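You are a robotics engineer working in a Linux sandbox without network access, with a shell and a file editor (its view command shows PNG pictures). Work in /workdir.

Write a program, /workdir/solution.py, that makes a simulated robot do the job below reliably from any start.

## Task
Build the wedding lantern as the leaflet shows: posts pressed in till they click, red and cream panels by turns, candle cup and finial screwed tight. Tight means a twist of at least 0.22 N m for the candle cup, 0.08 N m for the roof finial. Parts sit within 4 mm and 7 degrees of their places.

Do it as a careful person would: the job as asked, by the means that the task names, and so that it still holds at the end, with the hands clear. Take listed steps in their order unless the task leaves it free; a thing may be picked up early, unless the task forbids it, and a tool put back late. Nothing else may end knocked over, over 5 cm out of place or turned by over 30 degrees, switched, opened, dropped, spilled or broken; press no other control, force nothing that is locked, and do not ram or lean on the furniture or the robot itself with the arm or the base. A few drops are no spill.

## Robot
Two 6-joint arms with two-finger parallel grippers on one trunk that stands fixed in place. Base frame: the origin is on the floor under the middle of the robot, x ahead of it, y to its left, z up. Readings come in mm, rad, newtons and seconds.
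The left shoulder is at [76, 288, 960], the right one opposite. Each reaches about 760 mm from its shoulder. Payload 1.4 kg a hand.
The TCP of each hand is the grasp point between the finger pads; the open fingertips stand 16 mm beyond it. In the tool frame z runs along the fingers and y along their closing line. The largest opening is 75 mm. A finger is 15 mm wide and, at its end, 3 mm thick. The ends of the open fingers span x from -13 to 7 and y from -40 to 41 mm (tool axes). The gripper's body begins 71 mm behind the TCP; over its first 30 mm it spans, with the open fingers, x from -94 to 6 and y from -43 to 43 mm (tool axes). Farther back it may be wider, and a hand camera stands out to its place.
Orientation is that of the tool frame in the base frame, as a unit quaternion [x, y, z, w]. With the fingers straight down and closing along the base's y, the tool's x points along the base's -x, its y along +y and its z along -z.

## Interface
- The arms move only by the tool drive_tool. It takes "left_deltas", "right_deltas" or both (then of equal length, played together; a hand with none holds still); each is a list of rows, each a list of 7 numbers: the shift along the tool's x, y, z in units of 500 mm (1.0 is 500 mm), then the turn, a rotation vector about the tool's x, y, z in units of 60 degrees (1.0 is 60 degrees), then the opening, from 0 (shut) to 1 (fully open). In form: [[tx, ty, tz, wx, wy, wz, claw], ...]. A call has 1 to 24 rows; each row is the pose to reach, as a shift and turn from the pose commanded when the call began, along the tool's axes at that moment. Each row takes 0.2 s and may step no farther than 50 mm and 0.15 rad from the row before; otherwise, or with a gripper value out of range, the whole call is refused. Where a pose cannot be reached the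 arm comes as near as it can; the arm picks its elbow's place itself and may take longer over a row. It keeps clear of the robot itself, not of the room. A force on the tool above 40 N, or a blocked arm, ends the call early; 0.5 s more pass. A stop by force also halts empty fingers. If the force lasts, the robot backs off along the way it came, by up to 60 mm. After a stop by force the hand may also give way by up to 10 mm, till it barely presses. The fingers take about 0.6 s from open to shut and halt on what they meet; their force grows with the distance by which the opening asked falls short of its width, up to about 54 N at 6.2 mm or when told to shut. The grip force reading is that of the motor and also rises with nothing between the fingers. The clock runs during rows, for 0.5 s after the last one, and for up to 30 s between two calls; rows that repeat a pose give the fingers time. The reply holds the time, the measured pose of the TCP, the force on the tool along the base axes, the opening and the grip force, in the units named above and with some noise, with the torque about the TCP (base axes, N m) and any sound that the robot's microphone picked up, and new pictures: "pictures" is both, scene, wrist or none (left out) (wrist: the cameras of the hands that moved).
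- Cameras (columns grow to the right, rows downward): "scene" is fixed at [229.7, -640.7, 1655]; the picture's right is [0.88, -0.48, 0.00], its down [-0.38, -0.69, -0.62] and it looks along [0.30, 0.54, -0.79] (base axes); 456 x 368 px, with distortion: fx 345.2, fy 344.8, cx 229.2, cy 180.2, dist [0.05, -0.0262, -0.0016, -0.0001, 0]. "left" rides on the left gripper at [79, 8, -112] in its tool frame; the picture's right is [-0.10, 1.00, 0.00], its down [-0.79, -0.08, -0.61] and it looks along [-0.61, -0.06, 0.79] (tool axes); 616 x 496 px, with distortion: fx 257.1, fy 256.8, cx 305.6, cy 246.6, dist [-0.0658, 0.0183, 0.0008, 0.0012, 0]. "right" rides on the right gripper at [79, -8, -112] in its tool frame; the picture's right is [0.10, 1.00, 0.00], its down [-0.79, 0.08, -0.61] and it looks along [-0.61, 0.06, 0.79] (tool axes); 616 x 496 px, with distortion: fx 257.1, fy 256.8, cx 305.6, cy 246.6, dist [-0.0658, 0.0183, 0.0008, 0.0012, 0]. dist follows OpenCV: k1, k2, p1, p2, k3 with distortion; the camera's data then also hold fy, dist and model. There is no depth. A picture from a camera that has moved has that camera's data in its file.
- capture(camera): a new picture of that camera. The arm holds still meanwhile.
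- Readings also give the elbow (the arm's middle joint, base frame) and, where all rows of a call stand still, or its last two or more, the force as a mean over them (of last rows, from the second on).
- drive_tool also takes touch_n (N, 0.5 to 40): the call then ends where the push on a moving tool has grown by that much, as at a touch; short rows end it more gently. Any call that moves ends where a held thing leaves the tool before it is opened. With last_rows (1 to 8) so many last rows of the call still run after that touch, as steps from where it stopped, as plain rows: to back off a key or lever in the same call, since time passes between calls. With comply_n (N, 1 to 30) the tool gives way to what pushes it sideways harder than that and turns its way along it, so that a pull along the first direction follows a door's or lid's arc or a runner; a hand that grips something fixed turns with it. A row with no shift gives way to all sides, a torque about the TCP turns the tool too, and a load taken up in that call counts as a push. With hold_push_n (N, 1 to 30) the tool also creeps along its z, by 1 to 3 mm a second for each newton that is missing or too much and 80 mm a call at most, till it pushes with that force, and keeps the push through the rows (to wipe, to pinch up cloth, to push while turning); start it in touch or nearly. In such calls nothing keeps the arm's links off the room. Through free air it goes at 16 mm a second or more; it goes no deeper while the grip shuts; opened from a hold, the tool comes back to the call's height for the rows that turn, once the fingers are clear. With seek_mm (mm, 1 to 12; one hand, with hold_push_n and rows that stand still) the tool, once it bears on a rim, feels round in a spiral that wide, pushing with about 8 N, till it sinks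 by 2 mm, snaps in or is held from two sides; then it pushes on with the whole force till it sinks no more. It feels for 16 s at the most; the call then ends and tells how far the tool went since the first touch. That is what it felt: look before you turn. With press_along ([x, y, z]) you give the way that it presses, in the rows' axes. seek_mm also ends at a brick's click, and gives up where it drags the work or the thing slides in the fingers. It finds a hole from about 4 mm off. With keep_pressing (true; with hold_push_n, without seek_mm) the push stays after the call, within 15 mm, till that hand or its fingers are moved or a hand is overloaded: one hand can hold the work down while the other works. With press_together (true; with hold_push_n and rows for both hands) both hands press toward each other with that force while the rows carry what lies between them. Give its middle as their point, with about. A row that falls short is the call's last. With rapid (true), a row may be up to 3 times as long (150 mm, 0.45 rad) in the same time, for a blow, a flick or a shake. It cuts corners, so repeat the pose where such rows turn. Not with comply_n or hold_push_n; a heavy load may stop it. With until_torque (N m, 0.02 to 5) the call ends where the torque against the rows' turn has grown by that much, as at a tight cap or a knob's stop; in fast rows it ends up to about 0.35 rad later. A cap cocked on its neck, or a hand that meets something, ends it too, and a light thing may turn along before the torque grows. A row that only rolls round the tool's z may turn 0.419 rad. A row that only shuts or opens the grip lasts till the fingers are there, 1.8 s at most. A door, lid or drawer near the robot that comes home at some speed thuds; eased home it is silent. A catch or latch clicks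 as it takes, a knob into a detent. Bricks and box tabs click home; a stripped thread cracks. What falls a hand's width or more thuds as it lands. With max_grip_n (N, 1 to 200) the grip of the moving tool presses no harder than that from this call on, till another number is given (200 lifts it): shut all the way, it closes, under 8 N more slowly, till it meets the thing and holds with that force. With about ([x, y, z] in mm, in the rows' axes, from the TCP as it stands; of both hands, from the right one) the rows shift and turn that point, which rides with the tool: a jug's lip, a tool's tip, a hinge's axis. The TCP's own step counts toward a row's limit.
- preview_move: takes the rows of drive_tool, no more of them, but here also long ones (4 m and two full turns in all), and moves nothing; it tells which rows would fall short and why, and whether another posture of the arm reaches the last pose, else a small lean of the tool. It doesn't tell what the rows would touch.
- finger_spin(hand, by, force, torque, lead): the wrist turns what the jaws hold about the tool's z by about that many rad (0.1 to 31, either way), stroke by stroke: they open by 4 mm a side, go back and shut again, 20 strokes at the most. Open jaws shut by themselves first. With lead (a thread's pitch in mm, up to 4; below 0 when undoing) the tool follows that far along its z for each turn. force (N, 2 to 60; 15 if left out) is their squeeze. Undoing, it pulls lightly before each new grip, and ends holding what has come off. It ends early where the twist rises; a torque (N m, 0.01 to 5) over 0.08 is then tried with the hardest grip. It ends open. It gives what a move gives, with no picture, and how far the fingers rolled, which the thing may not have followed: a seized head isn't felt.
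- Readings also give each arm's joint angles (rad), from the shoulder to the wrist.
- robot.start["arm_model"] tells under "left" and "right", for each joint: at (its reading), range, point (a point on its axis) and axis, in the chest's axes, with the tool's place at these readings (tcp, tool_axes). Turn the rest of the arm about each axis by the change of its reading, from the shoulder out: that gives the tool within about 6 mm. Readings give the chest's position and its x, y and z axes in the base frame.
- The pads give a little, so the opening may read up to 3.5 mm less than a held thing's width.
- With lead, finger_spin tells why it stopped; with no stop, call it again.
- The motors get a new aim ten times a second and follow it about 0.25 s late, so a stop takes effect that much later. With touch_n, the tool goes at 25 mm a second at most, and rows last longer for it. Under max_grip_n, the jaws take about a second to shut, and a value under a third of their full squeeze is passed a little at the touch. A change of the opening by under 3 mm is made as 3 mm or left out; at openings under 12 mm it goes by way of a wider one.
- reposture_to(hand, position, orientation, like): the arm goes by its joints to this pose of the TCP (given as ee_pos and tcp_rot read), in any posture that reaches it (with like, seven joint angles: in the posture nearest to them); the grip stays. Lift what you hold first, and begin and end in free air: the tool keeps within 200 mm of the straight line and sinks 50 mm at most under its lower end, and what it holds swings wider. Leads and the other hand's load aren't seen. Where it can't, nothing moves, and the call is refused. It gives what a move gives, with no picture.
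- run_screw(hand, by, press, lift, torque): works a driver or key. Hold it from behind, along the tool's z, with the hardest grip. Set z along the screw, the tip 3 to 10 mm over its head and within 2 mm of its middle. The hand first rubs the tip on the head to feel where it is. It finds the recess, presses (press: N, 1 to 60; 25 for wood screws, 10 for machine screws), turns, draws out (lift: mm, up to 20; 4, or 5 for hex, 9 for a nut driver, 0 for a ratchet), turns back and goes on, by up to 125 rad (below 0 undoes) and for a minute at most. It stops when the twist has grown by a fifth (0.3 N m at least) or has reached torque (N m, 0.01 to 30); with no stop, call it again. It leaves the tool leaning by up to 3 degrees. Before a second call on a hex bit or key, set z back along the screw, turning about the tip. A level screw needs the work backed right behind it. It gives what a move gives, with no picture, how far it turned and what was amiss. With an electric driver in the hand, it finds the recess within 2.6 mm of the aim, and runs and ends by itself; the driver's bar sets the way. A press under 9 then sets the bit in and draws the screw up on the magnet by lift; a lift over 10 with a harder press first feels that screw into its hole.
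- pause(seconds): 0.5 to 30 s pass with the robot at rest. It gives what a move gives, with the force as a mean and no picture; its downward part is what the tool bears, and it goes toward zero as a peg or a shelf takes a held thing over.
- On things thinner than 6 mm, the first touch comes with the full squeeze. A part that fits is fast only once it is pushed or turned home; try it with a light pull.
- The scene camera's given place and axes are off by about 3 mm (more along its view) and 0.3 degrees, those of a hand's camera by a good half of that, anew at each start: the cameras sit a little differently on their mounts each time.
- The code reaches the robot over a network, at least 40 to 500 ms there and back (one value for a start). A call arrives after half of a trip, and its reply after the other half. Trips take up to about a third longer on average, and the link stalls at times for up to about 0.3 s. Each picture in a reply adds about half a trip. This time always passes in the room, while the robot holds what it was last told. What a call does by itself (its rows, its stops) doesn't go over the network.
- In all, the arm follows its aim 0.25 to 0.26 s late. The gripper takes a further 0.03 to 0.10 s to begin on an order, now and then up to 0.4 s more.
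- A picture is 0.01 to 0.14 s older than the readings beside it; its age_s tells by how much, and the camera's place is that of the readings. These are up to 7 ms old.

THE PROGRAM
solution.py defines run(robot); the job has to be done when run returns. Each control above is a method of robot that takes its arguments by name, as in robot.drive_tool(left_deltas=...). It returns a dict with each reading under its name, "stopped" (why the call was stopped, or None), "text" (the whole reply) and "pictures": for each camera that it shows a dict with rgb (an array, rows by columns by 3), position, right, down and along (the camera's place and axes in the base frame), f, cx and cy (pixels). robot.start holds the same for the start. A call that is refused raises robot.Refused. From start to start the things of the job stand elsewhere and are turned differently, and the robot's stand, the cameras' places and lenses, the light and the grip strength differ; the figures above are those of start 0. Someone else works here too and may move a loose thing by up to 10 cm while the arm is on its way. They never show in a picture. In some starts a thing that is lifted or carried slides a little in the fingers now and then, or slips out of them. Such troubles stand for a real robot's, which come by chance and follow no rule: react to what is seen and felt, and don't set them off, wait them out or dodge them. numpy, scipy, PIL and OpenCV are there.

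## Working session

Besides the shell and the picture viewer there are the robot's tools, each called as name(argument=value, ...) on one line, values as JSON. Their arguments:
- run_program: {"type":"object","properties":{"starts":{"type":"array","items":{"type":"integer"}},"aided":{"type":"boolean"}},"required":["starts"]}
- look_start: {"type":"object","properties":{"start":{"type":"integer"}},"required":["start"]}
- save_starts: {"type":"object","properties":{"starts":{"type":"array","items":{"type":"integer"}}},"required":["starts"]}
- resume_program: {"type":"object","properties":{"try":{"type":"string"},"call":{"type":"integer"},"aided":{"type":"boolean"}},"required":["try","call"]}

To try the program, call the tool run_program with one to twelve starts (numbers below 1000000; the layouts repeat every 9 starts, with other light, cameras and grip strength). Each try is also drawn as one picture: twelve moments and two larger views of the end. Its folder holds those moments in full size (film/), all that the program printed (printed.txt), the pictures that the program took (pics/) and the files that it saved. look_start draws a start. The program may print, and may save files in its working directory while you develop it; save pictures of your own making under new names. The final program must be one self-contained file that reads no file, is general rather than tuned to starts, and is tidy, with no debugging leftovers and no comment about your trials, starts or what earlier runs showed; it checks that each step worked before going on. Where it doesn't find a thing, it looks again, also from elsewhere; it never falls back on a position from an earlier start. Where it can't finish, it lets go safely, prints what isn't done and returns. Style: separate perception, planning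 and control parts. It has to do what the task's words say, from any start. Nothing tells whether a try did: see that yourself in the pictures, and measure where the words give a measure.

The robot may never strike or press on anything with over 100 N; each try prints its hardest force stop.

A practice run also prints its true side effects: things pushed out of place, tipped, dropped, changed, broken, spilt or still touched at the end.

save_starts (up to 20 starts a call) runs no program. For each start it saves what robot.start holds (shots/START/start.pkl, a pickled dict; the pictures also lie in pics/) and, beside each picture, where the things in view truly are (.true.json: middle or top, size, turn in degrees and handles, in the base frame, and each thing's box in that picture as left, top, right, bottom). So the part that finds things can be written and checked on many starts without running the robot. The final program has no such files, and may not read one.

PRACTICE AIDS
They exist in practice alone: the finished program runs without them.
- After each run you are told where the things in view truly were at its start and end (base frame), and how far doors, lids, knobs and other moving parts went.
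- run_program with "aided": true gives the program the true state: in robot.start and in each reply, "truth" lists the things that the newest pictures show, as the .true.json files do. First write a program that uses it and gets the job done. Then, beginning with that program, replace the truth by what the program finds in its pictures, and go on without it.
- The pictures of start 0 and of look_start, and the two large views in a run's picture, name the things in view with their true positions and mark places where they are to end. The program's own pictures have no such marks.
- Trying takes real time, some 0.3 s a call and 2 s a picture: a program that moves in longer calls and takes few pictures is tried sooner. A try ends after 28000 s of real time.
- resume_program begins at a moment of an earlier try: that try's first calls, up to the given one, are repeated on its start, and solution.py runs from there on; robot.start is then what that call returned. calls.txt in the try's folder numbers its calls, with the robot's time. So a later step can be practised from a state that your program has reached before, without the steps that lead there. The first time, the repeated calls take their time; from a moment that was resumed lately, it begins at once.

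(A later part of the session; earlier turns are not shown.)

```bash
cd /workdir; cat src/b_shapes.py; cat dev/harness.py dev/x.py dev/build.py dev/ed.py dev/lg.sh dev/sm.sh
```

```text
# ======================================================================================
# Shapes of the parts and of the robot
# ======================================================================================

TABLE_Z = 740.0
FOOT_TOP, STUD_TOP = 30.0, 71.0
DECK_TOP, HUB_TOP, HOLE_RING, SLOT_RING = 18.0, 33.0, 58.0, 50.23
CUP_TOP, CUP_FLOOR = 29.0, 15.0
POST_FOOT, POST_SHOULDER, POST_TOP = 12.0, 116.5, 128.0
PANEL_TOP, SLOT_DEPTH = 116.0, 13.0
PANEL_SLOTS = (0, 2, 4, 1, 3, 5)        # of the three red panels, then of the three cream ones
CROWN_SEAT, CROWN_TOP = 123.5, 16.0
ROOF_SEAT, ROOF_HUB_TOP, ROOF_STUD_TOP = 7.5, 55.5, 64.0
RACK_TOP = 26.0


class Shape:
    """What a thing looks like (edges, outlines of cones, coloured spots) and the room it takes."""

    def __init__(self, period=0.0, thin=np.zeros(3)):
        self.period = period            # the turn after which it looks the same; 0 if round
        self.thin = thin                # the axes along which it is too thin for its size to tell its distance
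        self.edges, self.faces, self.cones, self.spots, self.solids = [], [], [], [], []
        self.cloud, self.middle, self.radius = np.zeros((0, 3)), np.zeros(3), 0.0

    def line(self, start, end, count, dark=False, faint=False):
        """A straight edge. Dark: its left side, seen from above, is the darker. Faint: it may not show."""
        start, end = np.array(start, float), np.array(end, float)
        for share in np.arange(1, count + 1) / (count + 1):
            self.edges.append(np.r_[start + share * (end - start), unit(end - start), dark, faint])
        return self

    def loop(self, corners, count, **kind):
        for start, end in zip(corners, np.roll(corners, -1, 0)):
            self.line(start, end, count, **kind)
        return self

    def face(self, corners, counts):
        """A bright, flat patch in a dark frame; its corners run clockwise as seen from its front."""
        patch = Shape()
        for start, end, count in zip(corners, np.roll(corners, -1, 0), counts):
            patch.line(start, end, count, dark=True)
        self.faces.append((corners.mean(0), unit(np.cross(corners[2] - corners[1], corners[1] - corners[0])), patch.edges))
        return self

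    def circle(self, radius, z, count, middle=(0, 0), dark=False, faint=False):
        for x, y, _ in ring(1, 0, count):
            self.edges.append([middle[0] + radius * x, middle[1] + radius * y, z, -y, x, 0, dark, faint])
        return self

    def cone(self, low_radius, low, high_radius, high, count):
        self.cones.append((low_radius, low, high_radius, high, count))
        sides = 12 if max(low_radius, high_radius) < 8 else 24
        return self.solid(np.r_[ring(low_radius, low, sides), ring(high_radius, high, sides)])

    def solid(self, corners):
        """A convex body, kept as its planes and as points along its ridges."""
        corners = np.array(corners, float)
        hull = ConvexHull(corners)
        self.solids.append(np.unique(np.round(hull.equations, 5), axis=0))
        points = [corners]
        for face, (triangle, others) in enumerate(zip(hull.simplices, hull.neighbors)):
            for corner, other in enumerate(others):
                if other > face and hull.equations[face, :3] @ hull.equations[other, :3] < 0.999:
                    start, end = corners[np.delete(triangle, corner)]
                    points.append(np.linspace(start, end, int(np.linalg.norm(end - start) / 8) + 2))
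        cloud = np.vstack([self.cloud] + points)
        self.cloud = cloud[np.unique(np.round(cloud / 3), axis=0, return_index=True)[1]]
        self.middle = (cloud.min(0) + cloud.max(0)) / 2
        self.radius = np.linalg.norm(cloud - self.middle, axis=1).max()
        return self

    def paint(self, colour, points):
        """Spots that show a colour from wherever the thing is seen."""
        self.spots.append((colour, np.array(points, float).reshape(-1, 3)))
        return self

    def outline(self, eye):
        """Rows of point, direction, dark and faint for the edges as seen from a place."""
        rows = list(self.edges)
        for middle, normal, edges in self.faces:
            rows += edges if unit(eye - middle) @ normal > 0.2 else []
        for low_radius, low, high_radius, high, count in self.cones:
            slope = (high_radius - low_radius) / (high - low)
            cosine = (low_radius + slope * (eye[2] - low)) / max(np.hypot(eye[0], eye[1]), 1e-6)
            for sign in (-1, 1) if abs(cosine) < 1 else ():
                angle = np.arctan2(eye[1], eye[0]) + sign * np.arccos(cosine)
                outward = np.array([np.cos(angle), np.sin(angle), 0])
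                start, end = outward * low_radius + Z * low, outward * high_radius + Z * high
                rows += Shape().line(start, end, count).edges
        return np.array(rows)

    def hides(self, eye, points, grown, spare):
        """Which points lie behind this shape, grown a little, by more than a spare distance."""
        lengths = np.linalg.norm(points - eye, axis=1)
        rays = (points - eye) / lengths[:, None]
        hidden = np.zeros(len(points), bool)
        near = np.linalg.norm(np.cross(rays, self.middle - eye), axis=1) < self.radius + grown
        for planes in self.solids if near.any() else ():
            slopes = rays[near] @ planes[:, :3].T
            cuts = (grown - planes[:, :3] @ eye - planes[:, 3]) / np.where(slopes, slopes, 1e-9)
            enters = np.where(slopes < 0, cuts, 0).max(1)
            leaves = np.where(slopes >= 0, cuts, np.inf).min(1)
            hidden[near] |= (enters < leaves) & (enters < lengths[near] - spare)
        return hidden

    def distance(self, points, limit):
        """The least distance of the points from this shape, up to a limit; below 0 inside it."""
        points = points[np.linalg.norm(points - self.middle, axis=1) < self.radius + limit]
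        if not len(points):
            return limit
        return min([limit] + [(points @ planes[:, :3].T + planes[:, 3]).max(1).min()
                              for planes in self.solids])


def foot_shape():
    shape = Shape().circle(68, 4, 48).circle(68, 0, 48)
    shape.solid(np.r_[ring(67.8, 0, 48), ring(67.8, 4, 48), ring(28, 12, 48)])
    shape.circle(34, FOOT_TOP, 32, faint=True).cone(23, 21, 34, FOOT_TOP, 0).cone(28, 12, 23, 21, 0)
    shape.cone(3.9, FOOT_TOP, 3.9, STUD_TOP, 8).circle(3.9, STUD_TOP, 8).circle(3.9, FOOT_TOP, 8)
    shape.paint("grey", ring(60, 5, 12)).paint("grey", ring(22, FOOT_TOP, 6))
    return shape.paint("brass", [Z * 45, Z * 60]).paint("table", ring(84, 0, 12))


def deck_shape():
    shape = Shape(np.pi / 3).loop(ring(74, DECK_TOP, 6), 10).loop(ring(74, 0.3, 6), 8)
    shape.solid(np.r_[ring(74, 0, 6), ring(74, DECK_TOP, 6)])
    for index, hole in enumerate(ring(HOLE_RING, 0, 6)):
        shape.circle(4.4, DECK_TOP, 8, hole, dark=True)
        slot = apply(slot_pose(index), box((-2.8, 2.8), (-20.5, 20.5), [SLOT_DEPTH]))
        shape.line(slot[2], slot[3], 6, dark=True).line(slot[1], slot[0], 6, dark=True)
    shape.circle(16.2, HUB_TOP, 24).circle(16.2, DECK_TOP, 24).circle(4.4, HUB_TOP, 8, dark=True)
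    shape.cone(16.2, DECK_TOP, 16.2, HUB_TOP, 3)
    shape.paint("dark wood", ring(58, DECK_TOP, 12)).paint("dark wood", ring(38, DECK_TOP, 6))
    return shape.paint("brass", ring(10, HUB_TOP, 6)).paint("table", ring(92, 0, 12))


def hole_pose(index):
    """Where a post sits in the deck."""
    return level(yaw=index * np.pi / 3) @ level(HOLE_RING, 0, DECK_TOP - POST_FOOT + 0.5)


def slot_pose(index):
    """Where a panel sits in the deck; its x points outward."""
    return level(yaw=(index + 0.5) * np.pi / 3) @ level(SLOT_RING, 0, DECK_TOP - SLOT_DEPTH)


def cup_shape():
    shape = Shape().circle(20, CUP_TOP, 32).circle(16.2, CUP_TOP, 32, faint=True).circle(19, 11, 32, faint=True)
    shape.cone(19.8, 17, 19.9, CUP_TOP, 4).cone(19, 11, 19.8, 17, 1).circle(12, 0, 20).cone(12, 0, 12, 11, 2)
    shape.paint("brass", ring(15, 26, 8)).paint("brass", Z * 18)
    return shape.paint("table", ring(36, 14, 8))


def candle_shape():
    shape = Shape().circle(15.5, 0, 24).circle(15.2, 38.2, 24).cone(15.5, 0, 15.5, 38, 6)
    shape.cone(1.8, 38, 3.8, 45, 1).cone(3.8, 45, 0.5, 56, 3)
    shape.paint("white", np.r_[ring(9, 10, 4), ring(9, 24, 4)])
    return shape.paint("table", ring(40, 15, 8))


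def finial_shape():
    shape = Shape().circle(12, 0, 24).circle(12, 15, 24, faint=True).cone(12, 0, 12, 15, 5)
    shape.cone(12, 15, 4, 20, 0).cone(4, 20, 7, 26, 0).cone(7, 26, 5.4, 29.5, 1).cone(5.4, 29.5, 0.5, 34.6, 2)
    shape.paint("brass", ring(7, 9, 6)).paint("brass", Z * 22)
    return shape.paint("table", ring(24, 6, 8))


def post_shape():
    shape = Shape(thin=X + Y).cone(2, 0, 3.9, 4, 2).cone(3.9, 4, 3.9, POST_FOOT, 3).circle(2, 0.2, 12)
    shape.cone(6.4, POST_FOOT, 6.4, 25, 3).cone(6.3, 25, 6.4, 46, 3).cone(6.45, 46, 6.45, POST_SHOULDER, 10)
    shape.circle(6.4, POST_FOOT - 0.3, 16).circle(6.4, 27.4, 12, faint=True).circle(6.45, POST_SHOULDER, 12)
    shape.cone(3.4, POST_SHOULDER, 3.4, 122.5, 1).cone(3.4, 122.5, 1.1, POST_TOP, 2).circle(1.1, POST_TOP, 6)
    return shape.paint("dark wood", np.outer(np.linspace(25, 105, 6), Z))


def panel_shape(colour):
    corners = box((-2.5, 2.5), (-20, 20), (0, PANEL_TOP))
    shape = Shape(np.pi, thin=X).solid(corners).loop(corners[[1, 5, 7, 3]], 5).loop(corners[[0, 4, 6, 2]], 5)
    for low in (0, 2, 4, 6):
        shape.line(corners[low], corners[low + 1], 12)
    for yaw in (0, np.pi):
        shape.face(apply(level(yaw=yaw), box([2.5], (-17, 17), (18.55, 110.6))[[0, 1, 3, 2]]), (18, 8, 18, 8))
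    return shape.paint(colour, box([0], (-10, 10), (35, 55, 80, 100)))


def crown_shape():
    outer, inner = ring(74, 0, 6), ring(46.3, 0, 6)
    shape = Shape(np.pi / 3).loop(outer, 8).loop(outer + Z * CROWN_TOP, 10)
    shape.loop(inner, 5).loop(inner + Z * CROWN_TOP, 8)
    for index, hole in enumerate(ring(HOLE_RING, 0, 6)):
        shape.circle(4.3, CROWN_TOP, 8, hole, dark=True)
        wall = np.r_[outer[[index - 1, index]], inner[[index - 1, index]]]
        shape.solid(np.r_[wall, wall + Z * CROWN_TOP])
    shape.paint("dark wood", ring(56, 12, 12)).paint("table", ring(14, 8, 5))
    return shape.paint("table", ring(92, 0, 12))


def roof_shape():
    rim, eaves, waist, neck = ring(84, 9, 6), ring(84, 12.5, 6), ring(46, 22, 6), ring(15, 40, 6)
    shape = Shape(np.pi / 3).loop(eaves, 10).solid(np.r_[rim, eaves, waist]).solid(np.r_[waist, neck])
    shape.circle(12.8, ROOF_HUB_TOP, 20).circle(12.8, 40, 20).cone(12.8, 40, 12.8, ROOF_HUB_TOP, 4)
    shape.cone(3, ROOF_HUB_TOP, 3, ROOF_STUD_TOP, 2).circle(3, ROOF_STUD_TOP, 8)
    shape.solid(np.r_[ring(44, 0, 6), ring(44, 9, 6)])
    shape.paint("red", ring(62, 17, 13)).paint("red", ring(38, 26, 7))
    return shape.paint("brass", ring(5, 50, 3)).paint("table", ring(98, 4, 12))


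def rack_shape():
    corners = box((-155, 155), (-60, 60), (0, RACK_TOP))
    shape = Shape(2 * np.pi).solid(corners).loop(corners[[1, 5, 7, 3]], 14).loop(corners[[0, 4, 6, 2]], 10)
    for low in (0, 2, 4, 6):
        shape.line(corners[low], corners[low + 1], 2)
    shape.paint("light wood", box(np.linspace(-148, 148, 9), (-53, 10, 54), [RACK_TOP]))
    shape.paint("table", box(np.linspace(-140, 140, 5), (-85, 85), [10]))
    shape.paint("table", box((-180, 180), (-40, 0, 40), [10]))
    for index in range(6):
        shape.paint("dark wood", apply(post_in_rack(index), [Z * 90]))
        shape.paint("red" if index < 3 else "white", apply(panel_in_rack(index), [Z * 95]))
    return shape


def post_in_rack(index):
    return level(54 * index - 135, 44, RACK_TOP - POST_FOOT)


def panel_in_rack(index):
    return level(54 * index - 135, -27, 5)


@functools.cache
def gripper_shape(width):
    """The fingers at an opening, the gripper's body and its camera, in the tool frame."""
    shape = Shape()
    finger = np.array([[5, 0, 16], [-5, 0, 16], [5, 3, 16], [-5, 3, 16], [-20, 0, 0], [8, 8, -5],
                       [7, 0, -66], [7, 23, -60], [-42, 0, -42], [-42, 12, -42]], float)
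    root = box((-44, 7), (0, 22), (-78, -60))
    for sign in (-1, 1):
        for part in (finger, root):
            shape.solid((part + Y * width / 2) * [1, sign, 1])
    shape.solid(box((-94, 6), (-44, 44), (-101, -71)))
    return shape.solid(np.r_[ring(34, -101, 12), ring(34, -190, 12)] - X * TCP_FROM_WRIST[0])


CAMERA_SHAPE = Shape().solid(box((68, 108), (-28, 28), (-142, -106))).solid(box((-10, 80), (-14, 14), (-160, -130)))
LINK_SHAPES = {1: Shape().solid(box((-42, 42), (-42, 42), (-40, UPPER_ARM + 40))),
               2: Shape().solid(box((-40, FOREARM[0] + 35), (-40, 40), (-10, FOREARM[1] + 40))),
               3: Shape().solid(box((-35, WRIST_STEP + 38), (-45, 45), (-45, 75)))}


# ---------------------------------------------------------------- development harness
import pickle, time, os, glob, traceback, re as _re
np.set_printoptions(precision=1, suppress=True, linewidth=200)
import builtins
cv2.setNumThreads(1)
_LOG = open('log.txt', 'w')
def print(*a): builtins.print(*a, file=_LOG, flush=True)
class Rec:
    def __init__(s, robot): s.r = robot; s.start = robot.start; s.Refused = robot.Refused; s.n = 0; s.calls = []; s.truth = {}; s.verbose = False
    def __getattr__(s, k):
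        f = getattr(s.r, k)
        def g(**a):
            r = f(**a); s.n += 1; s.last = r
            s.calls.append((k, a, {x: y for x, y in r.items() if x != 'pictures'}))
            extra = [l for l in r['text'].split('\n') if not _re.match(r'(time_s|left_|right_|chest|left joints|right joints|stops so far|stopped in row)', l)]
            if (extra and k != 'capture') or r['stopped']: print('   #%d' % s.n, k, r['stopped'], extra)
            return r
        return g
LOOKS = []
def snapshot(w):
    fr = w.belief.frames
    return dict(P=w.belief.covariance.astype(np.float64).copy(), means=w.belief.means(), parents=[fr.index(f.parent) if f.parent else None for f in fr],
                found=[t.found for t in w.things], arms={k: (a.reading, a.angles, a.width) for k, a in w.arms.items()})
def restore(w, s):
    fr = w.belief.frames
    if len(s['P']) != len(w.belief.covariance):
        keep = np.concatenate([f.slots[:len(m)] if m.ndim == 1 else f.slots for f, m in zip(fr, s['means'])]); w.belief.covariance[np.ix_(keep, keep)] = s['P']
        w.belief.restore([np.r_[m, f.mean[len(m):]] if m.ndim == 1 else m for f, m in zip(fr, s['means'])])
    else: w.belief.covariance = s['P'].copy(); w.belief.restore(s['means'])
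    for f, p in zip(fr, s['parents']): f.parent = None if p is None else fr[p]
    for t, f in zip(w.things, s['found']): t.found = f
    for k, a in w.arms.items(): a.reading, a.angles, a.width = s['arms'][k]; a.motor = a.angles[0]; a.cached = None, None
def rel(T): return '[%.1f %.1f %.1f | %.1f %.1f %.1f]' % (*T[:3, 3], *(turn_vector(T) / DEG))
_observe, _view = observe, Hand.view
def _v(self, camera=None):
    v = _view(self, camera); name = v.name; r = REC.last; v.n = REC.n
    flush(); LOOKS.append(dict(n=REC.n, name=name, pic=r['pictures'][name], snap=snapshot(self.world), truth=r.get('truth'))); return v
Hand.view = _v
def observe(view, first=(), skipped=()):
    t0 = time.process_time(); before = {t: inverse(view.camera.pose) @ t.pose for t in first}
    snap = snapshot(view.world); seen = _observe(view, first, skipped); o = ''
    for t in first:
        ol = Outline(view, t)
        if len(ol): ol.search(2)
        d = (inverse(view.camera.pose) @ t.pose - before[t])[:3, 3]
        o += ' %s %s n%d a%.2f d%s' % (t.name, seen.get(t), len(ol), ol.agreement() if len(ol) else 0, view.camera.pose[:3, :3] @ d)
    print('  look #%d %s%s seen %d missed %s %.1fs' % (getattr(view, 'n', 0), view.name, o, sum(x is True for x in seen.values()), [t.name for t, x in seen.items() if x is False], time.process_time() - t0))
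    for l in LOOKS:
        if l['n'] == getattr(view, 'n', 0): l['first'] = [t.name for t in first]; l['skipped'] = [t.name for t in skipped]; l['after'] = view.world.belief.means(); l['snap'] = snap
    return seen
def checkpoint(b, name):
    print('== checkpoint', name, 'call', REC.n, 't', b.hands['left'].reply['time_s'], b.hands['right'].reply['time_s'])
    pickle.dump(dict(snap=snapshot(b.world), hands={k: (h.aim, h.trim, h.opening) for k, h in b.hands.items()}, n=REC.n, extra={k: (v.__dict__ if k == 'table' and v else v) for k, v in b.__dict__.items() if k not in ('robot', 'world', 'hands', 'eyes', 'watcher')}, start=START), open('cp_%s.pkl' % name, 'wb'))
def begin(robot, resume=None):
    global REC, START
    REC = Rec(robot); START = robot.start; LOOKS.clear()
    if resume:
        c = pickle.load(open(glob.glob('/workdir/runs/%03d_*/cp_%s.pkl' % resume)[0], 'rb')); START = REC.start = c['start']; REC.n = c['n']; REC.last = robot.start
    b = Builder(REC)
    if resume:
        restore(b.world, c['snap']); b.__dict__.update({k: v for k, v in c['extra'].items() if k != 'table'})
        for k, h in b.hands.items(): h.aim, h.trim, h.opening = c['hands'][k]; h.reply = robot.start; h.aim_is_sure = True
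    return b
def flush(keep=2):
    os.makedirs('looks', exist_ok=True)
    while len(LOOKS) > keep:
        l = LOOKS.pop(0); l['snap']['P'] = l['snap']['P'].astype(np.float32); l['pic'] = dict(l['pic'], rgb=cv2.imencode('.png', np.asarray(l['pic']['rgb'], np.uint8))[1])
        pickle.dump(l, open('looks/%04d.pkl' % l['n'], 'wb'))
def finish():
    flush(0); pickle.dump(dict(start=START, calls=REC.calls), open('log.pkl', 'wb'))
def run(robot):
    try: script(robot)
    except Exception: print(traceback.format_exc()); builtins.print(traceback.format_exc()[-600:])
    finish()
def tr(h, *names): return [(t['name'], t['centre'], t['yaw'], t['tilt']) for t in h.reply.get('truth', []) if any(n in t['name'] for n in names)]
def go(b, first=None, last=None):
    steps = b.steps(); names = [n for n, _ in steps]
    for k in range(names.index(first) if first else 0, names.index(last) + 1 if last else len(steps)):
        print('STEP', names[k]); t0 = time.process_time()
        if not b.attempt(*steps[k]): print('FAILED', names[k]); builtins.print('FAILED', names[k]); return False
        checkpoint(b, 's%d' % k); print('   cpu %.1f' % (time.process_time() - t0), time.strftime('%H:%M:%S'))
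    return True
def script(robot):
    b = begin(robot); w = b.world
    b.ATTEMPTS = 5
    if go(b):
        FINIAL.torque = 0.45; b.ATTEMPTS = 1; print('RAMP')
        _w = Hand.wind
        Hand.wind = lambda s, t, q: _w(s, t[:8], q) or True
        b.attempt(*b.steps()[-1])
        b.let_go()
import glob,sys,os
def source(): return ''.join(open(f).read() for f in sorted(glob.glob('/workdir/src/*.py'))).rstrip()+'\n'
if __name__=='__main__':
    s=source(); open('/workdir/dev/sol.py','w').write(s)
    if len(sys.argv)>1:
        if sys.argv[1]!='final': s='import os; os.environ["OMP_NUM_THREADS"] = os.environ["OPENBLAS_NUM_THREADS"] = "1"; '+s+''.join('\n\n'+open('/workdir/dev/'+f+'.py').read() for f in sys.argv[1:])
        open('/workdir/solution.py','w').write(s)
class F:
    def __init__(s,k):
        import glob; s.p=glob.glob(f'/workdir/src/{k}*.py')[0]; s.s=open(s.p).read()
    def rep(s,a,b):
        assert s.s.count(a)==1,(s.s.count(a),a); s.s=s.s.replace(a,b); return s
    def cut(s,a,b,new):
        assert s.s.count(a)==1,(s.s.count(a),a); i=s.s.index(a); j=s.s.index(b,i+len(a)) if b else len(s.s); s.s=s.s[:i]+new+s.s[j:]; return s
    def __enter__(s): return s
    def __exit__(s,e,*a):
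        if e is None: open(s.p,'w').write(s.s)
#!/bin/bash
# lg.sh RUN START 'step name' [n steps]
awk -v s="STEP $3" -v n=${4:-1} '$0==s{p=1} /^STEP/{if(p)c++} p&&c<=n' /workdir/runs/$(printf %03d $1)_start$2/log.txt | cut -c1-190
#!/bin/bash
# sm.sh RUN 'step' nsteps starts...
r=$1; st=$2; n=$3; shift 3
for s in "$@"; do echo -n "=== $s"; ./lg.sh $r $s "$st" $n | grep -E "STEP|miss |offset|placed|^[a-z][a-z0-9 ]*: " | awk '/miss /{m=$0; c++; next} /offset/{if(m!=""){print m " (" c ")"; m=""; c=0}} {print}' | sed 's/slack.*(/(/; s/^ *//; s/^[a-z][a-z0-9 ]*: \(.*\)/@!\1/; s/offset //' | tr '\n' ' ' | sed 's/STEP/\n/g; s/@/\n     /g' | cut -c1-230; echo; done
```

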